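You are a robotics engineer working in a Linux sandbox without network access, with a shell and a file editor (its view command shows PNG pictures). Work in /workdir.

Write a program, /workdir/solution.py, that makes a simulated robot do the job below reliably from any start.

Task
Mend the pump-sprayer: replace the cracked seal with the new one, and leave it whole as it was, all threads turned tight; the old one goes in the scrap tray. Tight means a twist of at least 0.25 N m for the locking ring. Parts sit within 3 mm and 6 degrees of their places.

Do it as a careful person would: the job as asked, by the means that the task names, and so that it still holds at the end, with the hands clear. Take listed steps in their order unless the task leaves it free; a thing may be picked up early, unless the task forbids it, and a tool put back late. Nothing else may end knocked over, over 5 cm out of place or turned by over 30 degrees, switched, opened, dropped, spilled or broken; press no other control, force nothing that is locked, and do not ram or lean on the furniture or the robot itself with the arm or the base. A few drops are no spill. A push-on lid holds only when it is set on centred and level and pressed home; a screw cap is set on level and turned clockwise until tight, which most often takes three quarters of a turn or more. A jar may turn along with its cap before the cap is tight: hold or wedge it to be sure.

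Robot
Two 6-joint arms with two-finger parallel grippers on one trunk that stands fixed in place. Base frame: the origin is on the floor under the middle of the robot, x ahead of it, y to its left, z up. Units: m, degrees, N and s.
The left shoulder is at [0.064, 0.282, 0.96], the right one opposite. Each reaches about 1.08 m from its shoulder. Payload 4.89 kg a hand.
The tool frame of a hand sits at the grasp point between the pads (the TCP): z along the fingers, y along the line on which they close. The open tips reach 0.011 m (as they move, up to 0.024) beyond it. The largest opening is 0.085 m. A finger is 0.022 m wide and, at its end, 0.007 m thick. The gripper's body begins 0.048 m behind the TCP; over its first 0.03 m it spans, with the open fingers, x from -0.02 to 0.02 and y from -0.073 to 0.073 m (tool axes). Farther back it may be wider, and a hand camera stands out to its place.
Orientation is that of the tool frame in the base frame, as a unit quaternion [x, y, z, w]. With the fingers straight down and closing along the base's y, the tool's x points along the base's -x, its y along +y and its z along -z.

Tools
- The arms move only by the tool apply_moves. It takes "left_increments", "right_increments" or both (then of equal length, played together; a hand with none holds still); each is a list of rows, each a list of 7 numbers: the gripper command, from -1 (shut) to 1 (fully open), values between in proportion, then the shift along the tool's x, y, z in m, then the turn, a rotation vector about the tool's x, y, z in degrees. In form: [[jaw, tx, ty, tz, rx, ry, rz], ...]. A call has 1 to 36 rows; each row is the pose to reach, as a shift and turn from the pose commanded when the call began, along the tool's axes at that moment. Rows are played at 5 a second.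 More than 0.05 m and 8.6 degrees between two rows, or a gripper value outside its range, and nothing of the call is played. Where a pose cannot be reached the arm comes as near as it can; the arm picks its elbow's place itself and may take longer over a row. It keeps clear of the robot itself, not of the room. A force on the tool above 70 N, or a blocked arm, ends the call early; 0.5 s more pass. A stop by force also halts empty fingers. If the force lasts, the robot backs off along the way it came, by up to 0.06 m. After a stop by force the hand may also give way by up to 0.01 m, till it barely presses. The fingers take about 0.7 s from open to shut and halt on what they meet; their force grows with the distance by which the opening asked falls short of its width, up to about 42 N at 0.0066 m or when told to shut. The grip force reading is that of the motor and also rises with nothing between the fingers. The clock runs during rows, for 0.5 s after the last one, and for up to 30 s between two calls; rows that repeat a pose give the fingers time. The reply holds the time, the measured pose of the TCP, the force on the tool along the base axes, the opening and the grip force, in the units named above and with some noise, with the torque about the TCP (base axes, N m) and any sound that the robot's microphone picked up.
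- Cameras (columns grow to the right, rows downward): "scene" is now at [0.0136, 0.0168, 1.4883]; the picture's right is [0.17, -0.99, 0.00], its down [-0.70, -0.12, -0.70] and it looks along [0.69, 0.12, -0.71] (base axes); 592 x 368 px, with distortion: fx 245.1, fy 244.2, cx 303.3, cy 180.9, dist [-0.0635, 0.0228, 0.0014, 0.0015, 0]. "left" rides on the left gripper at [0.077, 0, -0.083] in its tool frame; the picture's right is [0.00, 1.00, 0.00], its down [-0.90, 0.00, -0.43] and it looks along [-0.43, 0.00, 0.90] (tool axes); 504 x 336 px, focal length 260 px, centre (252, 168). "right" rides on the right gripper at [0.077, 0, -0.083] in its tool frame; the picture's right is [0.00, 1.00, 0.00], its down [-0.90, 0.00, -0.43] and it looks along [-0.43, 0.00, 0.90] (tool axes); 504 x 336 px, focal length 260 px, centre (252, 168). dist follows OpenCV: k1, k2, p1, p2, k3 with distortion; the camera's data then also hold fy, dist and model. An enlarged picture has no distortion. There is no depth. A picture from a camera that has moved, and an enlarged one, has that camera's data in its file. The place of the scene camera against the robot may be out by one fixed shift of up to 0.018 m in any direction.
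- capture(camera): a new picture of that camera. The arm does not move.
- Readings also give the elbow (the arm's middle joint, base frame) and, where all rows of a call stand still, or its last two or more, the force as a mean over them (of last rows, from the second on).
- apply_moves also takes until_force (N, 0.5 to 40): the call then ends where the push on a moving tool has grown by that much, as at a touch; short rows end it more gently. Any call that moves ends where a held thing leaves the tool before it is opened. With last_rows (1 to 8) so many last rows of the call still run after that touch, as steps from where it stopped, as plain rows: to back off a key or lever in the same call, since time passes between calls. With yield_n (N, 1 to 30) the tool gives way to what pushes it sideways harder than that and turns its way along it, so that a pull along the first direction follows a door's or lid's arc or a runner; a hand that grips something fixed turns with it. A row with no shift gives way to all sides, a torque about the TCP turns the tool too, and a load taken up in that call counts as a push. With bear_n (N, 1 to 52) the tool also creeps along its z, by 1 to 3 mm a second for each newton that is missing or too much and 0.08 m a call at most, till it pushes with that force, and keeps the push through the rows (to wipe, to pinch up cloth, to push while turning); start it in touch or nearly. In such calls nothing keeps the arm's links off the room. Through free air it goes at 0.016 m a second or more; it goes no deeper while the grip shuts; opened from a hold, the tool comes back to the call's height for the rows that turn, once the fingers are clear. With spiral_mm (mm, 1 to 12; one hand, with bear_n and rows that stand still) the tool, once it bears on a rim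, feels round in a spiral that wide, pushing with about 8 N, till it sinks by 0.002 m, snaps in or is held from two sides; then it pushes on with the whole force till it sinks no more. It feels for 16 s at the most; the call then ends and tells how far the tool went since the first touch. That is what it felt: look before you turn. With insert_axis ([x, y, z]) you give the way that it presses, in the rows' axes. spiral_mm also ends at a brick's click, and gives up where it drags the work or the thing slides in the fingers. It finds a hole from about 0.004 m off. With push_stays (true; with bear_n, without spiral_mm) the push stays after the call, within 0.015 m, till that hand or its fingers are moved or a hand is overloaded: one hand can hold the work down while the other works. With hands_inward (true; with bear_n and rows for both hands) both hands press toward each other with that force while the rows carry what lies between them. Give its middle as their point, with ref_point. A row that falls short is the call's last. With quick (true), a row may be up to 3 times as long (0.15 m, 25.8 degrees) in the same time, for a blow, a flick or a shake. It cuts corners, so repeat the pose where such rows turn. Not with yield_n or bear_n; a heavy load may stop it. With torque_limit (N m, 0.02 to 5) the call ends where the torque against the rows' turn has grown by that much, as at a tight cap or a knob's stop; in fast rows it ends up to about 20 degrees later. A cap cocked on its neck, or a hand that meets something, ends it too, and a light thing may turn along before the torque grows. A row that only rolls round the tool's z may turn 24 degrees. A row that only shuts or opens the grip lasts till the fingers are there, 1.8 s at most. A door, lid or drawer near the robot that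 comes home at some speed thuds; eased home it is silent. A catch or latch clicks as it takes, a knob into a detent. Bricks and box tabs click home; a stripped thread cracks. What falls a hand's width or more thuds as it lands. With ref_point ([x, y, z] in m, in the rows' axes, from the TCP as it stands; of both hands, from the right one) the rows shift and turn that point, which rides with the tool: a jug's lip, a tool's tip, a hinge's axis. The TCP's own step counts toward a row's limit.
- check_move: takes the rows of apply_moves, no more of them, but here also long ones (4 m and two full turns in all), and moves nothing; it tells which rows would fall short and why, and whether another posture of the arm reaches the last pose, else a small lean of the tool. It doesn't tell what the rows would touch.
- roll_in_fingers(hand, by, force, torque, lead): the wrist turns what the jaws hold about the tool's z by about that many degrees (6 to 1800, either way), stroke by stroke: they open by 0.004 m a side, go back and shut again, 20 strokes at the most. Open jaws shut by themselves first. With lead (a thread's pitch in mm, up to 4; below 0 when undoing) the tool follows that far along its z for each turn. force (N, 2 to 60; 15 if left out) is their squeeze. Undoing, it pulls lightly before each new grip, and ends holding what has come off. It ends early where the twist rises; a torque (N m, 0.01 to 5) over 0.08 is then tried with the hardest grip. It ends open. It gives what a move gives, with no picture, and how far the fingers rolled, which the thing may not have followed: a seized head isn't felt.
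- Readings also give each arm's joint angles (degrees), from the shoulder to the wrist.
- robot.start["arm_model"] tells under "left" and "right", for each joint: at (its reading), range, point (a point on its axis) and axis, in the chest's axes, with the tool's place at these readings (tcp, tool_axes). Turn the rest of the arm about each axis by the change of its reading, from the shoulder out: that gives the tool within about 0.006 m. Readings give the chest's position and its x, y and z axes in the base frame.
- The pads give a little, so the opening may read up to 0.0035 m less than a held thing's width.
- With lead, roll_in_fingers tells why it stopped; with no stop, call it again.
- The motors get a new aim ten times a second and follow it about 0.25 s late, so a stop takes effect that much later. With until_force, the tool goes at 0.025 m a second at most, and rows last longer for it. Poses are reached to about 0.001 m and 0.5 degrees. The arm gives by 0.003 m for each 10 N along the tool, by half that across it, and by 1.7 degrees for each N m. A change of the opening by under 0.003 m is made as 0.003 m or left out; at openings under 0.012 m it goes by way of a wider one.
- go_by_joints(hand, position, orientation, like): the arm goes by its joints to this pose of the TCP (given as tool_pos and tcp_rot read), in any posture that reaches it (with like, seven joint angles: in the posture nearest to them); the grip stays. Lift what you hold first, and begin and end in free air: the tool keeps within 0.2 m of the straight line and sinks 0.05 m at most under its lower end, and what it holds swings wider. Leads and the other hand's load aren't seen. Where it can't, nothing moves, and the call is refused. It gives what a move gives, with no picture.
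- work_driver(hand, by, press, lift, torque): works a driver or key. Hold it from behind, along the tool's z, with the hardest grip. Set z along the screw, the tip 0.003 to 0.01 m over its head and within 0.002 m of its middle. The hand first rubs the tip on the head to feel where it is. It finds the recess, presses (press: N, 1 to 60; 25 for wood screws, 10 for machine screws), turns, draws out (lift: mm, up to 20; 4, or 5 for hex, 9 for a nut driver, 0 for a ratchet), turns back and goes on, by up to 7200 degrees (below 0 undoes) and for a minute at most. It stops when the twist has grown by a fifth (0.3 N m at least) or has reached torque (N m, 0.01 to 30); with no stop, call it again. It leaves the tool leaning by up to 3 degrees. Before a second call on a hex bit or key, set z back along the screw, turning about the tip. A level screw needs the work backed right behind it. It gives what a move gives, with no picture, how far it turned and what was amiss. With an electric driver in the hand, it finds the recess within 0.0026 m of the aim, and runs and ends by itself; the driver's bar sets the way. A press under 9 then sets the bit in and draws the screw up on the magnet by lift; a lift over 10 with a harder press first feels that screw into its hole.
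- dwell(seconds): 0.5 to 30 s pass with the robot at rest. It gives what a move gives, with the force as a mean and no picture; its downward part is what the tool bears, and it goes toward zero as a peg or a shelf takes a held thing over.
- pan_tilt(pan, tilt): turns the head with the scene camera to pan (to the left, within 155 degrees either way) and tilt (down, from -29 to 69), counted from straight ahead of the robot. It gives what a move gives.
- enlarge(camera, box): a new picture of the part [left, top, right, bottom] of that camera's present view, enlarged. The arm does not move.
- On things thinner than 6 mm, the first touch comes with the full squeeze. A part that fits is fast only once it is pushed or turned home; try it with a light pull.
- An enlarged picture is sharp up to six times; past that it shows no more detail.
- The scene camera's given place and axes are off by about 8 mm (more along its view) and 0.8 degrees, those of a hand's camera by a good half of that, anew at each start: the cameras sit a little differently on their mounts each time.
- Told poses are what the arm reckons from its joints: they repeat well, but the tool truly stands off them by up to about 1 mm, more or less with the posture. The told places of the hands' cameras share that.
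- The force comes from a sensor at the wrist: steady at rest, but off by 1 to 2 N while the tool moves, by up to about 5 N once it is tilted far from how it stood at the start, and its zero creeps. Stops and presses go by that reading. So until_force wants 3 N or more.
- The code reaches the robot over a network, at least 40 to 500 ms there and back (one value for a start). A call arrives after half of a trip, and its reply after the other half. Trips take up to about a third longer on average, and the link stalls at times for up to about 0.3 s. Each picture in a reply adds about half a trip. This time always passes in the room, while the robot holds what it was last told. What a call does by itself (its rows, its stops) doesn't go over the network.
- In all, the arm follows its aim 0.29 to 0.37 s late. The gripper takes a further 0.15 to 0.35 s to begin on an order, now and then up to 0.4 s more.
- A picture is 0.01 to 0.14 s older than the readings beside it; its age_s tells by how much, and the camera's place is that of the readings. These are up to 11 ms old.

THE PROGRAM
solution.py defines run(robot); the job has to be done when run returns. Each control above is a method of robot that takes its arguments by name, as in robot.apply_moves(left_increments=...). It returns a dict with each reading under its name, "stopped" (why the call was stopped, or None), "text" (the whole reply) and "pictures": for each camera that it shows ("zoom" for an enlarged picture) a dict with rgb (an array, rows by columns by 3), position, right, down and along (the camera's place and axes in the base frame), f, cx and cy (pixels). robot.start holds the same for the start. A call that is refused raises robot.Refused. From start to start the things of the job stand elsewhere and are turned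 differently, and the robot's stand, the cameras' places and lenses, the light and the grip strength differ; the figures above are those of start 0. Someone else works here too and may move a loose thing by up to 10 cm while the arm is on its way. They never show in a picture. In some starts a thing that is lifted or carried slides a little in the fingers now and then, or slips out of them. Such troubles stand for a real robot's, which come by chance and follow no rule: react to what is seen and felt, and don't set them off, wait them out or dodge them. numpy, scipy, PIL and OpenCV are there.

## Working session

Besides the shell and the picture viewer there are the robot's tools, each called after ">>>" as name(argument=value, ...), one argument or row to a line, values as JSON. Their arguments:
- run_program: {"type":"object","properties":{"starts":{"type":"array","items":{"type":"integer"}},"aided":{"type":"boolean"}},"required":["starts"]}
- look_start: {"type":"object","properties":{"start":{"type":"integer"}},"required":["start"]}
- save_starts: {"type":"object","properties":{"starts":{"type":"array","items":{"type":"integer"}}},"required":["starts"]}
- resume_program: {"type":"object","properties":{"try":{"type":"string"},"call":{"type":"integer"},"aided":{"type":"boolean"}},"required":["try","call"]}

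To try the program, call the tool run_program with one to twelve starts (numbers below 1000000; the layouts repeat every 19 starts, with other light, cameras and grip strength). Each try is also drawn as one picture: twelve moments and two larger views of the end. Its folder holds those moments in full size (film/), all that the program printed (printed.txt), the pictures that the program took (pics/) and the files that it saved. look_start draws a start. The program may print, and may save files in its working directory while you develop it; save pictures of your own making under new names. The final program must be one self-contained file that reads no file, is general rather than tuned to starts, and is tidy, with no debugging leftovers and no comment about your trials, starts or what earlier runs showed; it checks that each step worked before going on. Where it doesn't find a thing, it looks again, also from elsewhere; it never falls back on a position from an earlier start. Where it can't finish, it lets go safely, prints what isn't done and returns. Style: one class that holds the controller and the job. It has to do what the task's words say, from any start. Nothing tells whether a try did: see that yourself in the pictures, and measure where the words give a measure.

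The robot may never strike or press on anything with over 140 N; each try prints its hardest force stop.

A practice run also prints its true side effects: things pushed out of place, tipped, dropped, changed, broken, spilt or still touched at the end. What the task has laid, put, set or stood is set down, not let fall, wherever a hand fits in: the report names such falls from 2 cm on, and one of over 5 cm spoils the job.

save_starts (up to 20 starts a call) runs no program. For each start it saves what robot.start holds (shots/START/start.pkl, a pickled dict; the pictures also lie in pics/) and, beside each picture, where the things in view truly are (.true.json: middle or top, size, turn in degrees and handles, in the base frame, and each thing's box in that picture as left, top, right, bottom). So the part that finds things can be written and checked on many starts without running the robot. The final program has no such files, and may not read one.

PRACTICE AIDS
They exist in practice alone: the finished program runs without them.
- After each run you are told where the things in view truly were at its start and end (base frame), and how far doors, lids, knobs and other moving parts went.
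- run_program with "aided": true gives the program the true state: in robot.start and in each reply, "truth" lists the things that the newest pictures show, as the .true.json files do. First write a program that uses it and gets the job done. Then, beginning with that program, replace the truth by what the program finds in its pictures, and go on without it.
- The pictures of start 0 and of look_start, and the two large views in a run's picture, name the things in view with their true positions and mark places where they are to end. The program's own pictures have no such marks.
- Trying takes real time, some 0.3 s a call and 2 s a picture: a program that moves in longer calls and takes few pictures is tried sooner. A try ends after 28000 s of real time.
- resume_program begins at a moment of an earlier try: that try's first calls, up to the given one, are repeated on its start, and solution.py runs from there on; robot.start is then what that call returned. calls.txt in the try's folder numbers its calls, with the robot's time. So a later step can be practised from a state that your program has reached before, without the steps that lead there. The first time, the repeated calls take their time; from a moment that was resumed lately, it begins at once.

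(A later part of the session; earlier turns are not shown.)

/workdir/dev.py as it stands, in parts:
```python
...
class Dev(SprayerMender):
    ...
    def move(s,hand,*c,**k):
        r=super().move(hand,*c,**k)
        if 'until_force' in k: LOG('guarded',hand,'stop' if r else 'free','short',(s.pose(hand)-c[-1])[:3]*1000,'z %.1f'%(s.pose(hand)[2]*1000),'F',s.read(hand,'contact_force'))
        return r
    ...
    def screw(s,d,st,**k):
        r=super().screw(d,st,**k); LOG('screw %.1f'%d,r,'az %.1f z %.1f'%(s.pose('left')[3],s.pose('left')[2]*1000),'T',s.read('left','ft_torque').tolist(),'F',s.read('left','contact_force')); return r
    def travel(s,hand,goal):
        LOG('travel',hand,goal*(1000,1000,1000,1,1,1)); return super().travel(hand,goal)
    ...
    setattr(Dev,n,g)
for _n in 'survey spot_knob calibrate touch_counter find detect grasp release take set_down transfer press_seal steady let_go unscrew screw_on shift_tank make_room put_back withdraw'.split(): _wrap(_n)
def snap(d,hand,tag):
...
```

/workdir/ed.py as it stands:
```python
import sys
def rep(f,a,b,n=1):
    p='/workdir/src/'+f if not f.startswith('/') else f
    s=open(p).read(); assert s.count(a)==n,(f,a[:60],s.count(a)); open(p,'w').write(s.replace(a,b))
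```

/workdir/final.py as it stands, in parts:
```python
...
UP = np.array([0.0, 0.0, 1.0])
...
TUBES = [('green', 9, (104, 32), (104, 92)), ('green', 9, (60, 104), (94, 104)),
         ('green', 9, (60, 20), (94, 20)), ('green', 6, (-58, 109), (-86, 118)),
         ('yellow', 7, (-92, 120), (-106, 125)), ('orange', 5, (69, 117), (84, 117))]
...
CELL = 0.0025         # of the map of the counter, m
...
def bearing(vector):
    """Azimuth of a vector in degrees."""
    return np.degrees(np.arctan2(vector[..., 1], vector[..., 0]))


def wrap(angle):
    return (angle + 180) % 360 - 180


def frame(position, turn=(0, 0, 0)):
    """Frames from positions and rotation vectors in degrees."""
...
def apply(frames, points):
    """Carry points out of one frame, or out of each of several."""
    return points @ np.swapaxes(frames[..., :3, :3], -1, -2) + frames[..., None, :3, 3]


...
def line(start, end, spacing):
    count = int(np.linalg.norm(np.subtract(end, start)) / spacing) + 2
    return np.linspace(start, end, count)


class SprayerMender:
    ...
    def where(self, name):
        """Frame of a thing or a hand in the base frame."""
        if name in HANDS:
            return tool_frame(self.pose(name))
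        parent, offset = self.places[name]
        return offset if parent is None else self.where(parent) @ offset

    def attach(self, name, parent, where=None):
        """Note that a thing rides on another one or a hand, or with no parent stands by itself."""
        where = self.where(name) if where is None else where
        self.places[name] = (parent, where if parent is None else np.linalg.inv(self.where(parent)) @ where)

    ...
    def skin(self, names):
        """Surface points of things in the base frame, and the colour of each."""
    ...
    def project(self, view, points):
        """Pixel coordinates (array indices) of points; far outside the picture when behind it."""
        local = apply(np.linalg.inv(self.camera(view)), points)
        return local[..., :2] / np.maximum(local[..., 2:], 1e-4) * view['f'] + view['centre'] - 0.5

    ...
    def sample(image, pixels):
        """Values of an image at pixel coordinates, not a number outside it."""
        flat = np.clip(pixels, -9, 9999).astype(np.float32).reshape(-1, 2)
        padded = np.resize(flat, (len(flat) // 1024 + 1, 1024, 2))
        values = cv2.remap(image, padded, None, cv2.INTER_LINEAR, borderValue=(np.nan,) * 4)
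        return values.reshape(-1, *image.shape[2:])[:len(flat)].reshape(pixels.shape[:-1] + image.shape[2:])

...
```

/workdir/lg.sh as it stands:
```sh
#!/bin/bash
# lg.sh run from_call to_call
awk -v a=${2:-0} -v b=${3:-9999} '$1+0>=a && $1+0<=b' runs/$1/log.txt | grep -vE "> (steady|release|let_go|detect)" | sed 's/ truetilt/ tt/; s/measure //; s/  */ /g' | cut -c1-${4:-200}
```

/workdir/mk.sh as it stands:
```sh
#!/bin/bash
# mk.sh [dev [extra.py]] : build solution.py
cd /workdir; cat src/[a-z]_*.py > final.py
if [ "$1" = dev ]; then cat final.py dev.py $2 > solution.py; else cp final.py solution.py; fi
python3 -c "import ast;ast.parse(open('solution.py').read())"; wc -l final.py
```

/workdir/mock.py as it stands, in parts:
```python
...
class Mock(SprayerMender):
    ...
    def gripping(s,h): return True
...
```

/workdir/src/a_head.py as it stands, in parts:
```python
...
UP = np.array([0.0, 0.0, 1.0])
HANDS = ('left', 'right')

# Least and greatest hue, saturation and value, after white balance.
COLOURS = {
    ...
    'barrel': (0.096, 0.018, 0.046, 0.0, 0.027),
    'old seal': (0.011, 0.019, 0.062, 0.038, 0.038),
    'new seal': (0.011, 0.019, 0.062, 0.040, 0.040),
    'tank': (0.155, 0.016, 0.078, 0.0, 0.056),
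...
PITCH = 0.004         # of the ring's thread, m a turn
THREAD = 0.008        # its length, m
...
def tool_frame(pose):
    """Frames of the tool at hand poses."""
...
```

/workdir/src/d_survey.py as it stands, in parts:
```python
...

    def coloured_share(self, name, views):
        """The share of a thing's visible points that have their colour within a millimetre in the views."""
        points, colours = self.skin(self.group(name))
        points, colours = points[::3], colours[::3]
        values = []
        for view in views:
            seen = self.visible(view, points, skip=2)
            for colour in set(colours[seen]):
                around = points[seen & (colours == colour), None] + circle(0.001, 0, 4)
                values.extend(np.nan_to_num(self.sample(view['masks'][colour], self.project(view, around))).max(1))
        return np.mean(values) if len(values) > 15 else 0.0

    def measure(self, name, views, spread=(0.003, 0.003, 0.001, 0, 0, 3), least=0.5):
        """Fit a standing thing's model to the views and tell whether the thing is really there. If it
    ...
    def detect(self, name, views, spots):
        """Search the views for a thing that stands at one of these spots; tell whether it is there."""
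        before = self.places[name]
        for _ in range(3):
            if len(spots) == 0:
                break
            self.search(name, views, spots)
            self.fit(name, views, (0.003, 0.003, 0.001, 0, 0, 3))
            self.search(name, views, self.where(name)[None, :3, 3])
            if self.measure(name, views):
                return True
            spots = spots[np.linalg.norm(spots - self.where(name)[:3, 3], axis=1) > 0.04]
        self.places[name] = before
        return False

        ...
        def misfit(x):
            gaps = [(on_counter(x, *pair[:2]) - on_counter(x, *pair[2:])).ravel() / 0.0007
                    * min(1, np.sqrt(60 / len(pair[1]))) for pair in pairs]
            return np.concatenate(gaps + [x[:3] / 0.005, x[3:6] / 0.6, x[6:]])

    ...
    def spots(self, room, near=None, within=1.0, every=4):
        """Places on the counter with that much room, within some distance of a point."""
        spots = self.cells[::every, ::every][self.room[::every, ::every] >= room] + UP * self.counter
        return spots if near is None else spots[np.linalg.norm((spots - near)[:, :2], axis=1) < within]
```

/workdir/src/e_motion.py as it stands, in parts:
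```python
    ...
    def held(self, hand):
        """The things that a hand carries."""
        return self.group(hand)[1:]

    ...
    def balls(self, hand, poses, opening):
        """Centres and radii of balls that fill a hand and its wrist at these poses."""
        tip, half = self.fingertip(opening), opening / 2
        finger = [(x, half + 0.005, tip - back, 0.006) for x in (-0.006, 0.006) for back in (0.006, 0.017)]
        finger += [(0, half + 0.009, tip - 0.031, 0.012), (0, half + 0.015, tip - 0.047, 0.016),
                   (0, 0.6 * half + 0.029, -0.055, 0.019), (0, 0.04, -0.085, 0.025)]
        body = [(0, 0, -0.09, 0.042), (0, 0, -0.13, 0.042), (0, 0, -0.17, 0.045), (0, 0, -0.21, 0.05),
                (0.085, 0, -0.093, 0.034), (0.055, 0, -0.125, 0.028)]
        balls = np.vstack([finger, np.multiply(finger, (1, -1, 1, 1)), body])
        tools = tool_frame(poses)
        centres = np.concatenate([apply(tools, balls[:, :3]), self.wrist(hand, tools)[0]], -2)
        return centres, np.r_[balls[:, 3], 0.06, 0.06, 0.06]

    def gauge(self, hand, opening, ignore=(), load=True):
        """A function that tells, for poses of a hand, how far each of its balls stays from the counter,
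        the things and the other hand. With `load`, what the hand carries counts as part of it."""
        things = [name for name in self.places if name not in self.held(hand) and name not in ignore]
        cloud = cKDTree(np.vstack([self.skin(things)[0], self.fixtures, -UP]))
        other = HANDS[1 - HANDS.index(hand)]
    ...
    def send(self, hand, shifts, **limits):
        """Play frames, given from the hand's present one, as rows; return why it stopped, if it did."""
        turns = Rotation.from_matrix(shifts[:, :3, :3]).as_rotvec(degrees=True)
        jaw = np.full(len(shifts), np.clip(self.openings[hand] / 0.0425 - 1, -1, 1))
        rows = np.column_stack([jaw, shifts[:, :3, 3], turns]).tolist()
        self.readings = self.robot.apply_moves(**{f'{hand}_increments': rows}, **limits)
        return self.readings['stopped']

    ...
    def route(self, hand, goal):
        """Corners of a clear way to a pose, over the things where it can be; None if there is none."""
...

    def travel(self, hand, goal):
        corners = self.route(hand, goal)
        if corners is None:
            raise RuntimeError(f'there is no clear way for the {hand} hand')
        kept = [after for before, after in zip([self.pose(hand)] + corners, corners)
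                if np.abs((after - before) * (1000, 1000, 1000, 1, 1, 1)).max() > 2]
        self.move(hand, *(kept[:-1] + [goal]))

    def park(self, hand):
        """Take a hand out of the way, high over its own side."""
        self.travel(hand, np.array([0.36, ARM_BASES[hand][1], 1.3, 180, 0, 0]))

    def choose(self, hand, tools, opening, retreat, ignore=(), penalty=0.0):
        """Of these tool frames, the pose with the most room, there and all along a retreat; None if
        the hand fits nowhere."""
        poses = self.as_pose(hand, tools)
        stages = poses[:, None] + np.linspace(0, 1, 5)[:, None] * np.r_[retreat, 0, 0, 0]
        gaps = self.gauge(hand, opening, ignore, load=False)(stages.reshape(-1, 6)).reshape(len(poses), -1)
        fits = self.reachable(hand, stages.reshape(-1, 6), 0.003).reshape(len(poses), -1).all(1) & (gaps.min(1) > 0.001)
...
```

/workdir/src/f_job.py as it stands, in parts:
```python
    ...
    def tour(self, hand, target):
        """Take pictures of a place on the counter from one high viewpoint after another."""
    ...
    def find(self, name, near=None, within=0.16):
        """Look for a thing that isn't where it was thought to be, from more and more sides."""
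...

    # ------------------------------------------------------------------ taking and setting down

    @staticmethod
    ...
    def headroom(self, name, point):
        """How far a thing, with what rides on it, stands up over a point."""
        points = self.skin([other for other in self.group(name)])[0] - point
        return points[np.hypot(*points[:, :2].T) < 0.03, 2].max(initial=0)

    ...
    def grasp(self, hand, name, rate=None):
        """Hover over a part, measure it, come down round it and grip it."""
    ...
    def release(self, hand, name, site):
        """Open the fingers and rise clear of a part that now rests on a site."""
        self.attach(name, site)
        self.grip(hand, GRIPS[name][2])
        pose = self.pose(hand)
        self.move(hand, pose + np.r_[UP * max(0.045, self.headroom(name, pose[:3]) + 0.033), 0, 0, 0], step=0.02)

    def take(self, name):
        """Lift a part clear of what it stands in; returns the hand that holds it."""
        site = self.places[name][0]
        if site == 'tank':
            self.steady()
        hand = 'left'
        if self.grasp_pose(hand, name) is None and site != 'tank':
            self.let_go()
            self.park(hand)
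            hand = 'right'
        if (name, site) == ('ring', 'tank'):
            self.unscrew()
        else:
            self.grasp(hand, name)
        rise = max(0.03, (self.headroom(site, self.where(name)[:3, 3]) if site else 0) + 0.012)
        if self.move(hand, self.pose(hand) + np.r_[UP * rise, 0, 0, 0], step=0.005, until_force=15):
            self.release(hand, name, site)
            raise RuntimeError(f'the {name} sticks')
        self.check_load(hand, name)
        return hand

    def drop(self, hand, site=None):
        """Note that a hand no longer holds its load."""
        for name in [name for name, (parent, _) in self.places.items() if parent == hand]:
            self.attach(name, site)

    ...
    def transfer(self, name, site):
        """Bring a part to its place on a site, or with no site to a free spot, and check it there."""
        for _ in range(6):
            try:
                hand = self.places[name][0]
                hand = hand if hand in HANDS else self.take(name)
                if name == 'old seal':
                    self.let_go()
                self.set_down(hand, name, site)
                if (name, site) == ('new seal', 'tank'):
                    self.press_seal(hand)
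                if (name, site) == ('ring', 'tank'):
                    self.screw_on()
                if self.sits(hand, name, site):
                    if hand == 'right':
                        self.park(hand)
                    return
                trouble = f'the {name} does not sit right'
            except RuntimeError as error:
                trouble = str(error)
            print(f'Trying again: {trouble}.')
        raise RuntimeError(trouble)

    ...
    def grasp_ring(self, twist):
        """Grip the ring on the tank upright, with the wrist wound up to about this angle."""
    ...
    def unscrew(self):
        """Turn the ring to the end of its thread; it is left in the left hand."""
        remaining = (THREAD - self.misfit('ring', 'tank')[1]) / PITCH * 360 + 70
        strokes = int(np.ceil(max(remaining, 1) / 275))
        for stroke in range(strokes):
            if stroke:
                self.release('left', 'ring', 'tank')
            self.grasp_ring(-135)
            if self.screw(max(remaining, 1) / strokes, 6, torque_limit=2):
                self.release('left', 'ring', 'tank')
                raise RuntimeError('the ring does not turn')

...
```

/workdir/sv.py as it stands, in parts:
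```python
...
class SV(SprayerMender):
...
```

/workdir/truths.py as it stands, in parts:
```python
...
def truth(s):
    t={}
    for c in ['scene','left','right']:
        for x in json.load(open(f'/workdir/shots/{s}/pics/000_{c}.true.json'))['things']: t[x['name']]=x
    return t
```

View /workdir/tmp/o.jpg

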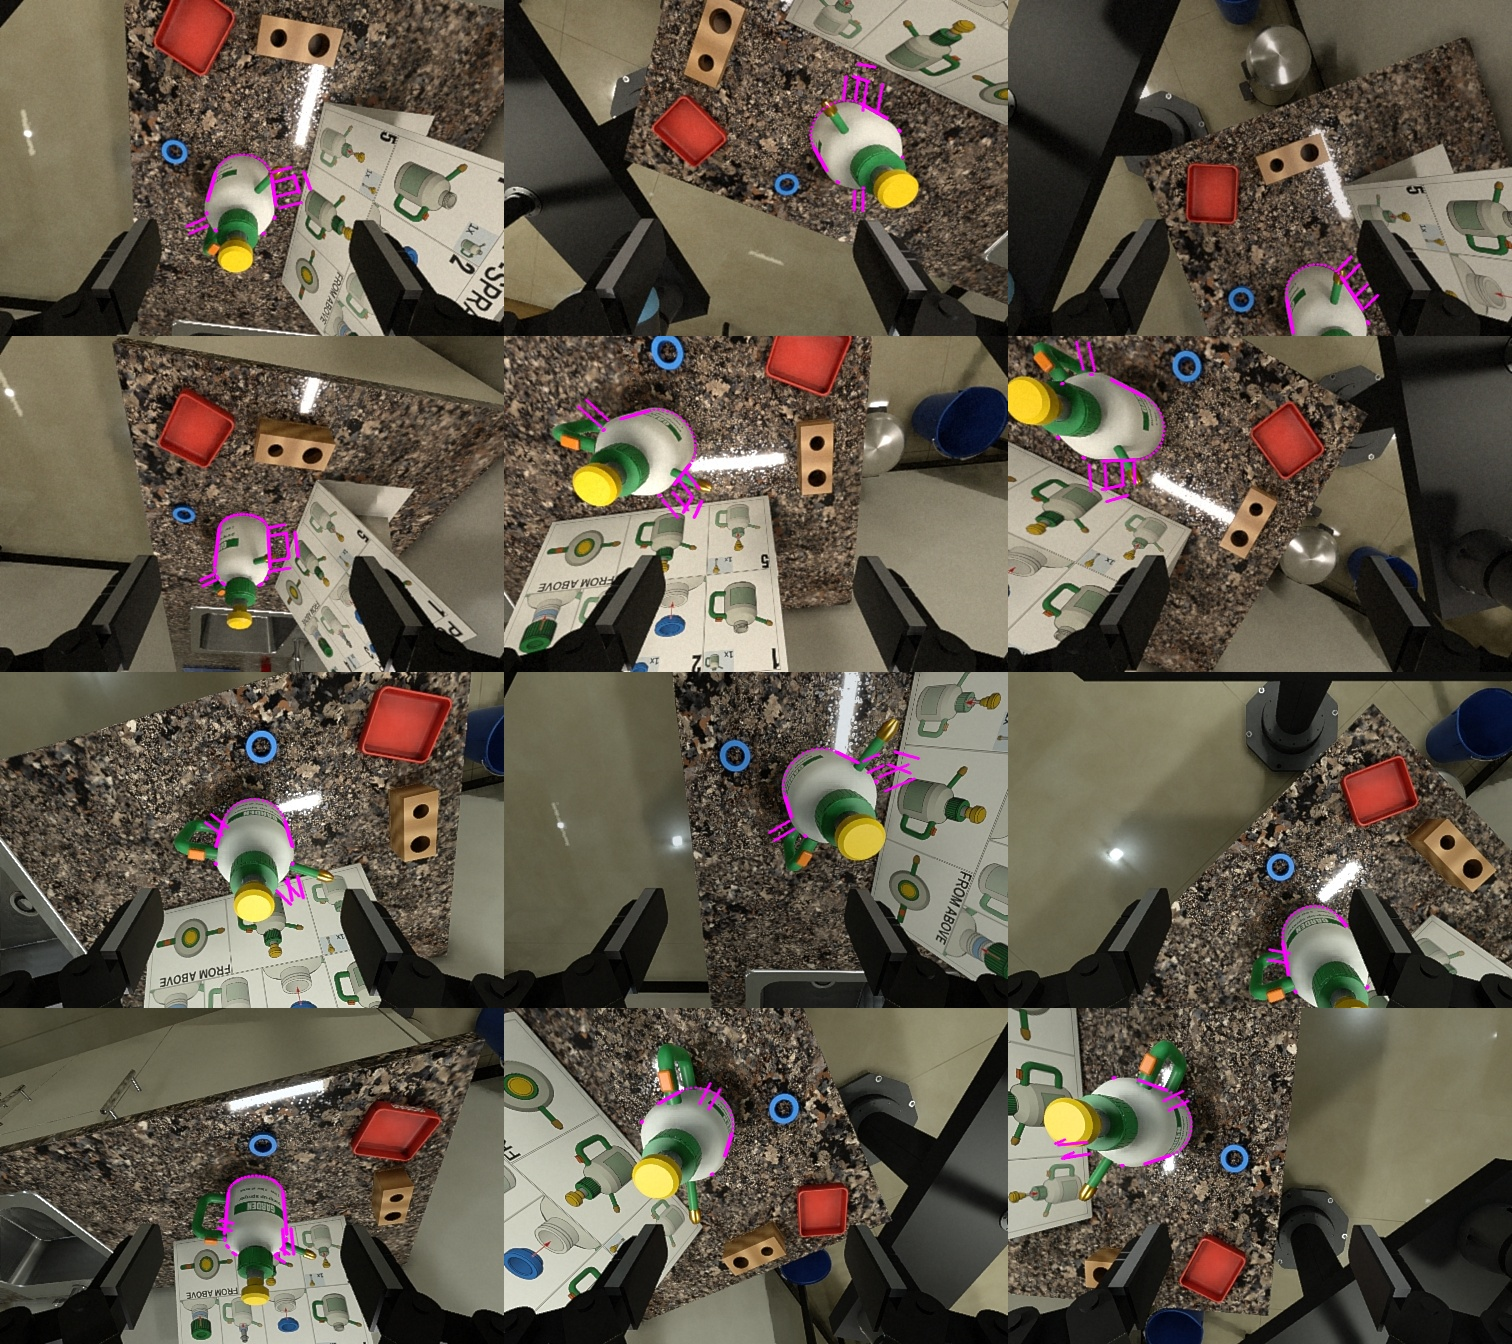

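```bash
cd /workdir; cat > tmp/p.py <<'EOF'
from ed import rep
rep('d_survey.py','''    def coloured_share(self''','''    def orient(self, views):
        """Turn the tank's model till its handle and nozzle lie on those in the views; tell whether they do."""
        points, colours = zip(*[(point, colour) for colour, _, start, end in TUBES for point in
                                line((start[0], 0, start[1]), (end[0], 0, end[1]), 4) / 1000])
        frames = self.where('tank') @ frame(np.zeros((180, 3)), np.outer(np.arange(180) * 2, UP))
        points, colours = apply(frames, np.array(points)), np.array(colours)
        hits, seen = np.zeros(180), np.zeros(180)
        for view in views:
            visible = self.visible(view, points.reshape(-1, 3)).reshape(180, -1)
            for colour in set(colours):
                values = self.sample(view['masks'][colour], self.project(view, points[:, colours == colour]))
                hits += (np.nan_to_num(values) * visible[:, colours == colour]).sum(1)
            seen += visible.sum(1)
        best = np.argmax(ndimage.gaussian_filter1d(hits - 0.4 * seen, 1.5, mode='wrap'))
        self.attach('tank', None, frames[best])
        return hits[best] > max(0.6 * seen[best], 15)

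    def coloured_share(self''')
rep('d_survey.py','''            if self.measure(name, views):
                return True
            spots''','''            if (name != 'tank' or self.orient(views)) and self.measure(name, views):
                return True
            spots''')
EOF
PYTHONPATH=. python3 tmp/p.py; ./mk.sh dev
cat > tmp/t1.py <<'EOF'
import sys,time,itertools; sys.path.insert(0,'/workdir')
from sv import *
for run in sys.argv[1:]:
    st=int(run.split('start')[1]); s=SV(run); t=truth(st%19)['pump sprayer tank']
    t0=time.time(); ok=s.detect('tank',s.all,s.spots(CELL,s.knob,.1)); w=s.where('tank').copy(); out=[]
    print(run,ok,'yawerr %.1f'%wrap(bearing(w[:3,0])-t['yaw']),'%.1fs'%(time.time()-t0))
    for vs in ([0,1],[2,3],[4,5],[6,7],[8,9],[10,11]):
        s.attach('tank',None,w@frame((0,0,0),(0,0,77)))
        ok=s.orient([s.all[i] for i in vs if i<len(s.all)]); out.append('%s %.0f'%(ok,wrap(bearing(s.where('tank')[:3,0])-t['yaw'])))
    print('   ',out)
EOF
python3 tmp/t1.py runs/021_start{1,2,3} & python3 tmp/t1.py runs/021_start{4,5,6} runs/020_start0; wait
```

```text
1373 final.py
runs/021_start1 True yawerr 1.4 16.0s
    ['True 0', 'True 0', 'True 0', 'True 0', 'True 0', 'True -2']
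runs/021_start2 True yawerr 0.2 14.7s
    ['True 1', 'True 1', 'False -1', 'True -1', 'True -1', 'True -1']
runs/021_start3 True yawerr 0.8 15.2s
    ['True 2', 'True 2', 'True 2', 'True 2', 'False -0', 'True -0']
runs/021_start4 True yawerr 0.9 15.6s
    ['True 2', 'False -0', 'True 2', 'True -0', 'True -0', 'True -0']
runs/021_start5 True yawerr 0.2 15.6s
    ['True 1', 'False -1', 'False -1', 'False -1', 'True -1', 'True -1']
runs/021_start6 True yawerr 0.8 15.6s
    ['True 2', 'True 2', 'False -0', 'True -0', 'True -0', 'True -0']
runs/020_start0 True yawerr -0.3 13.9s
    ['True -1', 'True -1', 'True -1', 'True -1', 'True -1', 'True -1']
```

```bash
cd /workdir; ./lg.sh 021_start4 0 999 170 | grep -E "guarded|grip|!!|transfer|RAISE" | cut -c1-150 | head -120
```

```text
 31 90.2 guarded left stop short [-0.6 -1.2 7.2] z 934.6 F [-0.3 -0.4 1.2]
 38 126.3 guarded right free short [-0.5 0.2 0.3] z 1082.2 F [-0.7 -1. 0.7]
 40 129.2 grip right 0.0 -> 0.0553 N 21.8 F [-0.4 -0.3 0.8]
 43 137.1 guarded right stop short [-0.3 -0.8 7.8] z 1082.5 F [-0.4 -0.3 -1.7]
 44 139.0 grip right 0.078 -> 0.0784 N 0.0 F [-0.4 -0.4 0.7]
 46 141.0 > transfer plunger block
 50 154.3 guarded right free short [ 0.5 -0.1 0.9] z 990.7 F [-1.9 -1.2 0.7]
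 51 156.6 grip right 0.0 -> 0.0175 N 22.8 F [-2.3 -1. 1. ]
 55 168.0 guarded left free short [-0.3 -0.3 0.1] z 1116.0 F [ 1. -0.4 0.7]
 57 171.0 grip left 0.0 -> 0.0413 N 23.0 F [0.8 0. 1.1]
 58 175.6 guarded left free short [-0.4 -0.2 -0.3] z 1197.4 F [ 0.7 0.5 -1.1]
 65 188.2 guarded left stop short [0.1 0.2 6.3] z 1010.9 F [1.1 0. 0. ]
 66 190.2 grip left 0.062 -> 0.0619 N 0.1 F [ 0.9 0.4 -0.6]
 68 192.0 > transfer ring None
 72 205.2 guarded left free short [0.4 0.6 1. ] z 1072.9 F [ 0.5 -0.6 -0.8]
 74 207.9 grip left 0.0 -> 0.0567 N 23.1 F [ 0.8 -0.7 -0.6]
 77 220.6 grip left 0.076 -> 0.0759 N 0.0 F [0.2 0.4 0.2]
 82 235.3 guarded left free short [ 0.3 -0.2 -0.8] z 1073.5 F [0. 0.6 0.2]
 84 238.2 grip left 0.0 -> 0.0567 N 22.5 F [ 2. -0.2 0. ]
 87 250.9 grip left 0.076 -> 0.0759 N 0.0 F [ 1. 0. -0.5]
 92 265.8 guarded left free short [ 0.1 -0.2 -0.1] z 1076.8 F [ 0.8 0.3 -0.2]
 94 268.7 grip left 0.0 -> 0.0567 N 22.5 F [0. 3.4 1.9]
 97 282.6 guarded left free short [ 0.7 0. -0.8] z 1125.2 F [ 0.7 0.1 -1.9]
 103 292.8 guarded left stop short [ 0.4 -0.4 5.7] z 936.1 F [ 0.5 -0.6 0.5]
 104 294.8 grip left 0.076 -> 0.0759 N 0.1 F [ 0.5 -0.5 -0.2]
 106 296.5 > transfer barrel block
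 110 306.2 guarded left free short [0.1 0. 0.5] z 1101.2 F [ 1.2 -0.3 0.1]
 112 308.9 grip left 0.0 -> 0.0269 N 22.9 F [ 0.8 -0.2 0.4]
 113 314.1 guarded left free short [-0.6 -0.4 -0.6] z 1195.8 F [ 0.5 0.2 -0.1]
 120 330.2 guarded left stop short [ 0.2 -0.9 7.7] z 1031.9 F [ 1.4 -0.6 -0.1]
 121 332.1 grip left 0.046 -> 0.0458 N 0.0 F [ 1. 0. -0.6]
 123 333.9 > transfer old seal tray
 127 343.7 guarded left free short [ 0. -0. 0.2] z 1083.9 F [ 0.2 -0.3 -0.2]
 129 346.5 grip left 0.038 -> 0.0392 N 2.3 F [0.9 0.6 0.9]
 130 349.1 guarded left free short [ 0.1 -0.7 -1. ] z 1113.8 F [ 0.4 -0.2 -0.5]
 132 351.6 grip right 0.06 -> 0.0609 N 0.0 F [-2. -0.7 1.8]
 136 367.4 !! apply_moves ['heard: thud']
 137 367.4 RAISE set_down RuntimeError('the old seal is no longer in the hand')
 147 390.1 guarded left free short [-0.5 0.1 0.1] z 938.8 F [ 1.4 -0.9 0.1]
 149 392.7 grip left 0.038 -> 0.0392 N 2.0 F [ 1. -0.4 1.2]
 150 395.3 guarded left free short [ 0.3 0.2 -0.5] z 968.8 F [ 0.3 -0.2 -0.4]
 157 406.6 guarded left stop short [0.2 0.1 1.8] z 940.0 F [ 1. 0.1 -0.5]
 158 408.6 grip left 0.062 -> 0.0619 N 0.2 F [1.2 0.1 0. ]
 160 410.3 > transfer new seal tank
 164 418.2 guarded left free short [-0.1 -0.4 0.4] z 941.3 F [ 1.3 -0.2 -0.2]
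 166 420.6 grip left 0.04 -> 0.0409 N 2.0 F [0.3 0.1 1.3]
 167 423.1 guarded left free short [-0.2 0. -0.1] z 971.8 F [ 0.8 0.2 -0.7]
 174 436.6 guarded left stop short [ 0.1 -0.7 1.8] z 1083.4 F [2. 0.4 0.6]
 175 438.6 grip left 0.062 -> 0.0626 N 0.0 F [1.5 0.3 0. ]
 178 443.6 grip left 0.03 -> 0.0297 N 0.1 F [ 0.4 0.4 -0.7]
 180 448.2 guarded left stop short [ 0.1 -0.4 12.7] z 1092.3 F [-0.1 0.5 0.8]
 182 452.1 grip left 0.062 -> 0.0626 N 0.0 F [ 0.9 1.2 -0.8]
 183 452.1 > transfer barrel tank
 187 461.9 guarded left free short [-0.1 0.1 -0.3] z 1030.2 F [ 0. 0.8 -0.7]
 189 464.7 grip left 0.0 -> 0.0269 N 23.0 F [ 0. -0.4 -0.4]
 190 468.2 guarded left free short [-0.2 0.1 -0.1] z 1086.0 F [ 0.9 -0.1 -1.6]
 197 481.2 guarded left stop short [0.4 0.1 7.1] z 1099.4 F [ 0.8 0.5 -0.4]
 198 483.2 grip left 0.046 -> 0.0458 N 0.0 F [ 0.7 0.5 -1.3]
 200 485.0 > transfer ring tank
 204 497.4 guarded left free short [ 0.6 -0.1 0.4] z 934.9 F [ 1. 0.2 -0.7]
 206 499.9 grip left 0.0 -> 0.0567 N 23.3 F [ 0.9 0.2 -0.6]
 207 502.5 guarded left free short [-0.1 0. -0.3] z 964.8 F [ 0.6 0.3 -2. ]
 214 514.3 guarded left stop short [ 0.2 -0.5 13.3] z 1078.5 F [ 1.2 -0.2 -0.5]
 215 516.3 grip left 0.076 -> 0.0759 N 0.0 F [0.9 0.2 0.2]
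 221 534.0 guarded right free short [0.6 0.4 0.5] z 991.5 F [-2.4 -0.9 1.8]
 222 536.4 grip right 0.0 -> 0.0175 N 22.9 F [-2.9 -1.5 2. ]
 226 546.4 guarded left free short [-0.3 0.5 -0.3] z 1078.8 F [0.8 0. 0. ]
 228 549.2 grip left 0.0 -> 0.0567 N 22.3 F [ 2.1 -0.1 -0.3]
 232 572.1 grip left 0.076 -> 0.0759 N 0.0 F [ 0.6 0. -0.3]
 238 588.5 guarded left free short [ 0.1 0. -0.2] z 1076.2 F [1.4 0.1 0.3]
 240 591.4 grip left 0.0 -> 0.0567 N 23.6 F [1.7 1.2 2.4]
 244 615.3 grip left 0.076 -> 0.0759 N 0.1 F [ 0.6 0.9 -0.1]
 250 631.3 guarded left free short [ 0.3 0.1 -0.1] z 1073.7 F [ 0.4 0.1 -0.1]
 252 634.0 grip left 0.0 -> 0.0553 N 23.2 F [3.3 0.3 0. ]
 262 661.1 grip left 0.076 -> 0.0763 N 0.0 F [ 0.7 0.6 -0.5]
 264 665.0 grip right 0.06 -> 0.0605 N 0.0 F [-2.8 -0.7 1.3]
 268 676.2 > transfer plunger tank
 272 686.0 guarded left free short [-0.1 -0.3 0.5] z 1012.4 F [1. 0.1 0.2]
 274 688.6 grip left 0.0 -> 0.0413 N 22.9 F [1.1 0.1 0.2]
 275 692.2 guarded left free short [-0.3 -0.4 -0.4] z 1069.1 F [ 1. 0.2 -0.8]
 282 705.2 guarded left stop short [-0. 0.4 6.3] z 1117.4 F [ 0.5 0.2 -0.2]
 283 707.1 grip left 0.062 -> 0.0619 N 0.1 F [ 0.7 0.6 -0.5]
 290 719.1 guarded left free short [-0. 0.8 -0.3] z 1083.6 F [0.9 0.9 0.1]
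 292 722.0 grip left 0.0 -> 0.0567 N 22.9 F [ 1.4 0.9 -0.3]
 295 729.7 guarded left stop short [-0.5 -0.2 8.6] z 1084.2 F [ 0. -0.2 -2.3]
 296 731.7 grip left 0.078 -> 0.0788 N 0.1 F [ 0.4 -0.2 -0.4]
```

```bash
cd /workdir; cat > tmp/p.py <<'EOF'
from ed import rep
rep('d_survey.py','max(0.6 * seen[best], 15)','max(0.45 * seen[best], 12)')
rep('a_head.py',"""    'old seal': (0.011, 0.019, 0.062, 0.038, 0.038),
    'new seal': (0.011, 0.019, 0.062, 0.040, 0.040),""","""    'old seal': (0.011, 0.019, 0.062, 0.028, 0.030),
    'new seal': (0.011, 0.019, 0.062, 0.028, 0.030),""")
rep('e_motion.py','''        tools = tool_frame(poses)
        for first in range(0, len(poses) - 1, 36):
            stopped = self.send(hand, np.linalg.inv(tools[first]) @ tools[first + 1:first + 37], **limits)
            if stopped and limits and 'asked' in stopped:
                return True
            if stopped:
                raise RuntimeError(f'the {hand} hand was stopped: {stopped}')
        if np.linalg.norm(self.pose(hand)[:3] - poses[-1, :3]) > 0.006:
''','''        while len(poses) > 1:
            tools = tool_frame(poses[:37])
            stopped = self.send(hand, np.linalg.inv(tools[0]) @ tools[1:], **limits)
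            if not stopped:
                poses = poses[36:]
            elif limits and 'asked' in stopped:
                return True
            elif 'left the tool' in stopped and self.held(hand) and self.gripping(hand):
                reached = np.abs((poses[:37] - self.pose(hand)) * POSE_UNITS).sum(1).argmin()
                poses = np.vstack([self.pose(hand), poses[reached:]])
            else:
                raise RuntimeError(f'the {hand} hand was stopped: {stopped}')
        if np.linalg.norm((self.pose(hand) - corners[-1])[:3]) > 0.006:
''')
rep('a_head.py','''HANDS = ('left', 'right')
''','''HANDS = ('left', 'right')
POSE_UNITS = np.array([1000, 1000, 1000, 1, 1, 1])   # turns a pose into mm and degrees
''')
rep('e_motion.py','''    def travel(self, hand, goal):
        corners = self.route(hand, goal)
        if corners is None:
            raise RuntimeError(f'there is no clear way for the {hand} hand')
        kept = [after for before, after in zip([self.pose(hand)] + corners, corners)
                if np.abs((after - before) * (1000, 1000, 1000, 1, 1, 1)).max() > 2]
        self.move(hand, *(kept[:-1] + [goal]))
''','''    def travel(self, hand, goal):
        """Take a hand to a pose by a clear way, feeling its way where it comes down among the things."""
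        corners = self.route(hand, goal)
        if corners is None:
            raise RuntimeError(f'there is no clear way for the {hand} hand')
        way = [after for before, after in zip([self.pose(hand)] + corners, corners)
               if np.abs((after - before) * POSE_UNITS).max() > 2][:-1]
        above = ([self.pose(hand)] + way)[-1]
        lowest = self.skin(self.held(hand))[0][:, 2].min(initial=self.pose(hand)[2] - 0.024)
        if above[2] < goal[2] + 0.01 or lowest + goal[2] - self.pose(hand)[2] > self.counter + 0.21:
            self.move(hand, *way, goal)
            return
        if way:
            self.move(hand, *way)
        if self.move(hand, goal, until_force=10):
            self.move(hand, above)
            raise RuntimeError(f'something is in the way of the {hand} hand')
''')
rep('f_job.py','''        remaining = (THREAD - self.misfit('ring', 'tank')[1]) / PITCH * 360 + 70
        strokes = int(np.ceil(max(remaining, 1) / 275))
        for stroke in range(strokes):
            if stroke:
                self.release('left', 'ring', 'tank')
            self.grasp_ring(-135)
            if self.screw(max(remaining, 1) / strokes, 6, torque_limit=2):
''','''        for stroke in range(3):
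            if stroke:
                self.release('left', 'ring', 'tank')
            self.grasp_ring(-135)
            if self.screw(THREAD / PITCH * 120 + 38, 6, torque_limit=2):
''')
rep('f_job.py','''        if (name, site) == ('ring', 'tank'):
            self.unscrew()
        else:
            self.grasp(hand, name)
        rise = max(0.03, (self.headroom(site, self.where(name)[:3, 3]) if site else 0) + 0.012)
        if self.move(hand, self.pose(hand) + np.r_[UP * rise, 0, 0, 0], step=0.005, until_force=15):
            self.release(hand, name, site)
''','''        if (name, site) == ('ring', 'tank'):
            self.unscrew()
        else:
            self.grasp(hand, name)
        pose = self.pose(hand)
        rise = max(0.03, (self.headroom(site, self.where(name)[:3, 3]) if site else 0) + 0.012)
        if self.move(hand, pose + np.r_[UP * rise, 0, 0, 0], step=0.004, until_force=6):
            self.move(hand, pose, step=0.004, until_force=6)
            self.release(hand, name, site)
''')
rep('f_job.py','''    # ------------------------------------------------------------------ taking and setting down
''','''    def review(self):
        """After a mishap, find out what the hands still hold and where the things now stand."""
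        for hand in HANDS:
            if not self.gripping(hand):
                self.drop(hand)
        views = list(self.tour('left', self.where('tank')[:3, 3]))
        for name in [name for name, (parent, _) in self.places.items() if parent is None]:
            if not (self.measure(name, views, least=0.4) and (name != 'tank' or self.steadying or self.orient(views))
                    or self.detect(name, views, self.spots(CELL, self.where(name)[:3, 3], 0.25))):
                self.find(name)

    # ------------------------------------------------------------------ taking and setting down
''')
rep('f_job.py','''        for _ in range(6):
            try:
                hand = self.places[name][0]
''','''        for attempt in range(6):
            try:
                if attempt:
                    self.review()
                hand = self.places[name][0]
''')
rep('/workdir/dev.py',"'survey spot_knob","'review survey spot_knob")
EOF
PYTHONPATH=. python3 tmp/p.py; ./mk.sh dev; for f in runs/021_start{2,4}/state_*make_room.pkl; do python3 mock.py $f $f | tail -1 | cut -c1-300; done
```

```text
1402 final.py
runs/021_start2/state_032_make_room.pkl 3s [656.3   6.3] 0.0 ['grasp right tank [ 656.3    6.3 1082.7  180.2    0.    -0. ]', 'release right tank None [ 670.    50.  1081.7  105.2    0.     0. ]']
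runs/021_start4/state_032_make_room.pkl 3s [727.5 -27.9] -23.0 ['grasp right tank [ 725.8  -30.1 1083.1  232.3   10.    -0. ]', 'release right tank None [ 697.2   94.6 1081.4  187.3   10.    -0. ]']
```

>>> run_program(
  starts=[1,2,7,8,9,10],
  aided=true,
)

```text
start 1: the program ran to its end; ended at 837 s after 326 calls; force stops 0; side effects: none; picture: runs/027_start1/film.png
truly, at the start (base frame, m): pump sprayer tank middle [0.679, -0.061, 0.985], turned -70.0 degrees; new seal middle [0.557, -0.116, 0.917], turned 121.0 degrees; pump barrel middle [0.678, -0.057, 1.036], turned -70.0 degrees; pump plunger middle [0.678, -0.057, 1.069], turned -70.0 degrees; locking ring middle [0.678, -0.057, 1.061], turned -70.0 degrees; scrap top [0.434, 0.041, 0.914], turned -69.0 degrees; scrap tray middle [0.434, 0.041, 0.922], turned -69.0 degrees; parts block middle [0.532, 0.151, 0.935], turned -45.0 degrees
truly, at the end (base frame, m): pump sprayer tank middle [0.678, -0.061, 0.985], turned -69.0 degrees; pump barrel middle [0.677, -0.058, 1.036], turned -102.0 degrees; pump plunger middle [0.676, -0.058, 1.069], turned -70.0 degrees; locking ring middle [0.676, -0.058, 1.061], turned 11.0 degrees; cracked seal middle [0.437, 0.039, 0.921], turned -145.0 degrees; scrap top [0.436, 0.039, 0.914], turned -71.0 degrees
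truly, parts that move: sink unit cupboard door turns from 0 (shut) to 94 (open) degrees: 0 at the start, 0 to 0 on the way, 0 at the end
Trying again: something is in the way of the left hand.
The sprayer has its new seal and is whole again; the old seal is in the tray.

start 2: the program ran to its end; ended at 1195 s after 506 calls; force stops 0; side effects: none; picture: runs/027_start2/film.png
truly, at the start (base frame, m): pump sprayer tank middle [0.659, 0.006, 0.985], turned 0.0 degrees; new seal middle [0.568, -0.039, 0.917], turned 171.0 degrees; pump barrel middle [0.655, 0.006, 1.036], turned 0.0 degrees; pump plunger middle [0.655, 0.006, 1.069], turned 0.0 degrees; locking ring middle [0.655, 0.006, 1.061], turned 0.0 degrees; scrap top [0.41, 0.115, 0.914], turned -56.0 degrees; parts block middle [0.497, 0.257, 0.935], turned -45.0 degrees; scrap tray middle [0.41, 0.115, 0.922], turned -56.0 degrees; leaflet middle [0.787, 0.287, 1.043], turned -39.0 degrees
truly, at the end (base frame, m): pump sprayer tank middle [0.658, 0.005, 0.985], turned -1.0 degrees; pump barrel middle [0.655, 0.005, 1.036], turned -57.0 degrees; pump plunger middle [0.654, 0.005, 1.069], turned 2.0 degrees; locking ring middle [0.654, 0.005, 1.061], turned 62.0 degrees; cracked seal middle [0.41, 0.114, 0.921], turned -71.0 degrees; scrap top [0.41, 0.115, 0.914], turned -56.0 degrees; parts block middle [0.497, 0.257, 0.935], turned -45.0 degrees
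truly, parts that move: sink unit cupboard door turns from 0 (shut) to 94 (open) degrees: 0 at the start, 0 to 0 on the way, 0 at the end
Trying again: the plunger sticks.
The sprayer has its new seal and is whole again; the old seal is in the tray.

start 7: the program ran to its end; ended at 655 s after 224 calls; force stops 0; side effects: none; picture: runs/027_start7/film.png
truly, at the start (base frame, m): pump sprayer tank middle [0.601, 0.062, 0.986], turned -6.0 degrees; new seal middle [0.536, 0.031, 0.917], turned 132.0 degrees; pump barrel middle [0.598, 0.063, 1.037], turned -6.0 degrees; pump plunger middle [0.6, 0.063, 1.07], turned -5.0 degrees; locking ring middle [0.599, 0.063, 1.062], turned -6.0 degrees; scrap top [0.329, 0.184, 0.914], turned -48.0 degrees; parts block middle [0.426, 0.257, 0.935], turned -45.0 degrees; scrap tray middle [0.329, 0.184, 0.922], turned -48.0 degrees
truly, at the end (base frame, m): pump sprayer tank middle [0.653, 0.092, 0.986], turned -65.0 degrees; new seal middle [0.594, 0.131, 0.917], turned 74.0 degrees; pump barrel middle [0.447, 0.274, 0.967], turned -118.0 degrees; pump plunger middle [0.408, 0.236, 0.964], turned -61.0 degrees; locking ring middle [0.522, 0.139, 0.925], turned 31.0 degrees; cracked seal middle [0.447, 0.275, 0.967], turned -118.0 degrees; scrap top [0.329, 0.184, 0.914], turned -48.0 degrees; parts block middle [0.427, 0.254, 0.935], turned -47.0 degrees
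Trying again: the left hand cannot get at the old seal.
Trying again: the right hand cannot get at the old seal.
Trying again: the right hand cannot get at the old seal.
Trying again: the right hand cannot get at the old seal.
Trying again: the right hand cannot get at the old seal.
Trying again: the right hand cannot get at the old seal.
Stopped: the right hand cannot get at the old seal. Not done: old seal to the tray, new seal to the tank, barrel to the tank, ring to the tank, plunger to the tank.

start 8: the program ran to its end; ended at 876 s after 308 calls; force stops 0; side effects: none; picture: runs/027_start8/film.png
truly, at the start (base frame, m): pump sprayer tank middle [0.602, 0.027, 0.985], turned -43.0 degrees; new seal middle [0.59, -0.058, 0.917], turned 157.0 degrees; pump barrel middle [0.599, 0.029, 1.036], turned -43.0 degrees; pump plunger middle [0.599, 0.029, 1.069], turned -43.0 degrees; locking ring middle [0.599, 0.029, 1.061], turned -43.0 degrees; scrap top [0.405, 0.014, 0.914], turned -44.0 degrees; scrap tray middle [0.405, 0.014, 0.922], turned -44.0 degrees; parts block middle [0.426, 0.257, 0.935], turned -45.0 degrees
truly, at the end (base frame, m): pump sprayer tank middle [0.601, 0.026, 0.985], turned -45.0 degrees; pump barrel middle [0.6, 0.029, 1.036], turned -95.0 degrees; pump plunger middle [0.6, 0.029, 1.069], turned -133.0 degrees; locking ring middle [0.599, 0.028, 1.061], turned 38.0 degrees; cracked seal middle [0.405, 0.012, 0.921], turned -44.0 degrees; scrap top [0.405, 0.014, 0.914], turned -44.0 degrees; parts block middle [0.427, 0.257, 0.935], turned -45.0 degrees
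truly, parts that move: sink unit cupboard door turns from 0 (shut) to 94 (open) degrees: 0 at the start, 0 to 0 on the way, 0 at the end
The sprayer has its new seal and is whole again; the old seal is in the tray.

start 9: the program ran to its end; ended at 787 s after 322 calls; force stops 0; side effects: none; picture: runs/027_start9/film.png
truly, at the start (base frame, m): pump sprayer tank middle [0.691, -0.178, 0.985], turned -30.0 degrees; new seal middle [0.615, -0.136, 0.917], turned 128.0 degrees; pump barrel middle [0.688, -0.176, 1.036], turned -30.0 degrees; pump plunger middle [0.688, -0.176, 1.069], turned -30.0 degrees; locking ring middle [0.688, -0.176, 1.061], turned -30.0 degrees; scrap top [0.451, 0.02, 0.914], turned -47.0 degrees; parts block middle [0.497, 0.186, 0.935], turned -45.0 degrees; scrap tray middle [0.451, 0.02, 0.922], turned -47.0 degrees
truly, at the end (base frame, m): pump sprayer tank middle [0.692, -0.176, 0.985], turned -28.0 degrees; pump barrel middle [0.69, -0.175, 1.036], turned -107.0 degrees; pump plunger middle [0.69, -0.174, 1.069], turned -29.0 degrees; locking ring middle [0.689, -0.174, 1.061], turned 83.0 degrees; cracked seal middle [0.451, 0.019, 0.921], turned -47.0 degrees; scrap top [0.451, 0.02, 0.914], turned -47.0 degrees
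truly, parts that move: sink unit cupboard door turns from 0 (shut) to 94 (open) degrees: 0 at the start, 0 to 0 on the way, 0 at the end
The sprayer has its new seal and is whole again; the old seal is in the tray.

start 10: the program ran to its end; ended at 821 s after 302 calls; force stops 0; side effects: none; picture: runs/027_start10/film.png
truly, at the start (base frame, m): pump sprayer tank middle [0.689, 0.033, 0.985], turned -41.0 degrees; new seal middle [0.624, -0.146, 0.917], turned 137.0 degrees; pump barrel middle [0.686, 0.035, 1.036], turned -41.0 degrees; pump plunger middle [0.686, 0.035, 1.069], turned -41.0 degrees; locking ring middle [0.686, 0.035, 1.061], turned -41.0 degrees; scrap top [0.466, -0.027, 0.914], turned -65.0 degrees; parts block middle [0.497, 0.186, 0.935], turned -45.0 degrees; scrap tray middle [0.466, -0.027, 0.922], turned -65.0 degrees
truly, at the end (base frame, m): pump sprayer tank middle [0.687, 0.033, 0.985], turned -42.0 degrees; pump barrel middle [0.684, 0.037, 1.036], turned -89.0 degrees; pump plunger middle [0.684, 0.037, 1.069], turned -41.0 degrees; locking ring middle [0.684, 0.035, 1.061], turned 55.0 degrees; cracked seal middle [0.467, -0.028, 0.921], turned -80.0 degrees; scrap top [0.466, -0.028, 0.914], turned -65.0 degrees
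truly, parts that move: sink unit cupboard door turns from 0 (shut) to 94 (open) degrees: 0 at the start, 0 to 0 on the way, 0 at the end
The sprayer has its new seal and is whole again; the old seal is in the tray.
```

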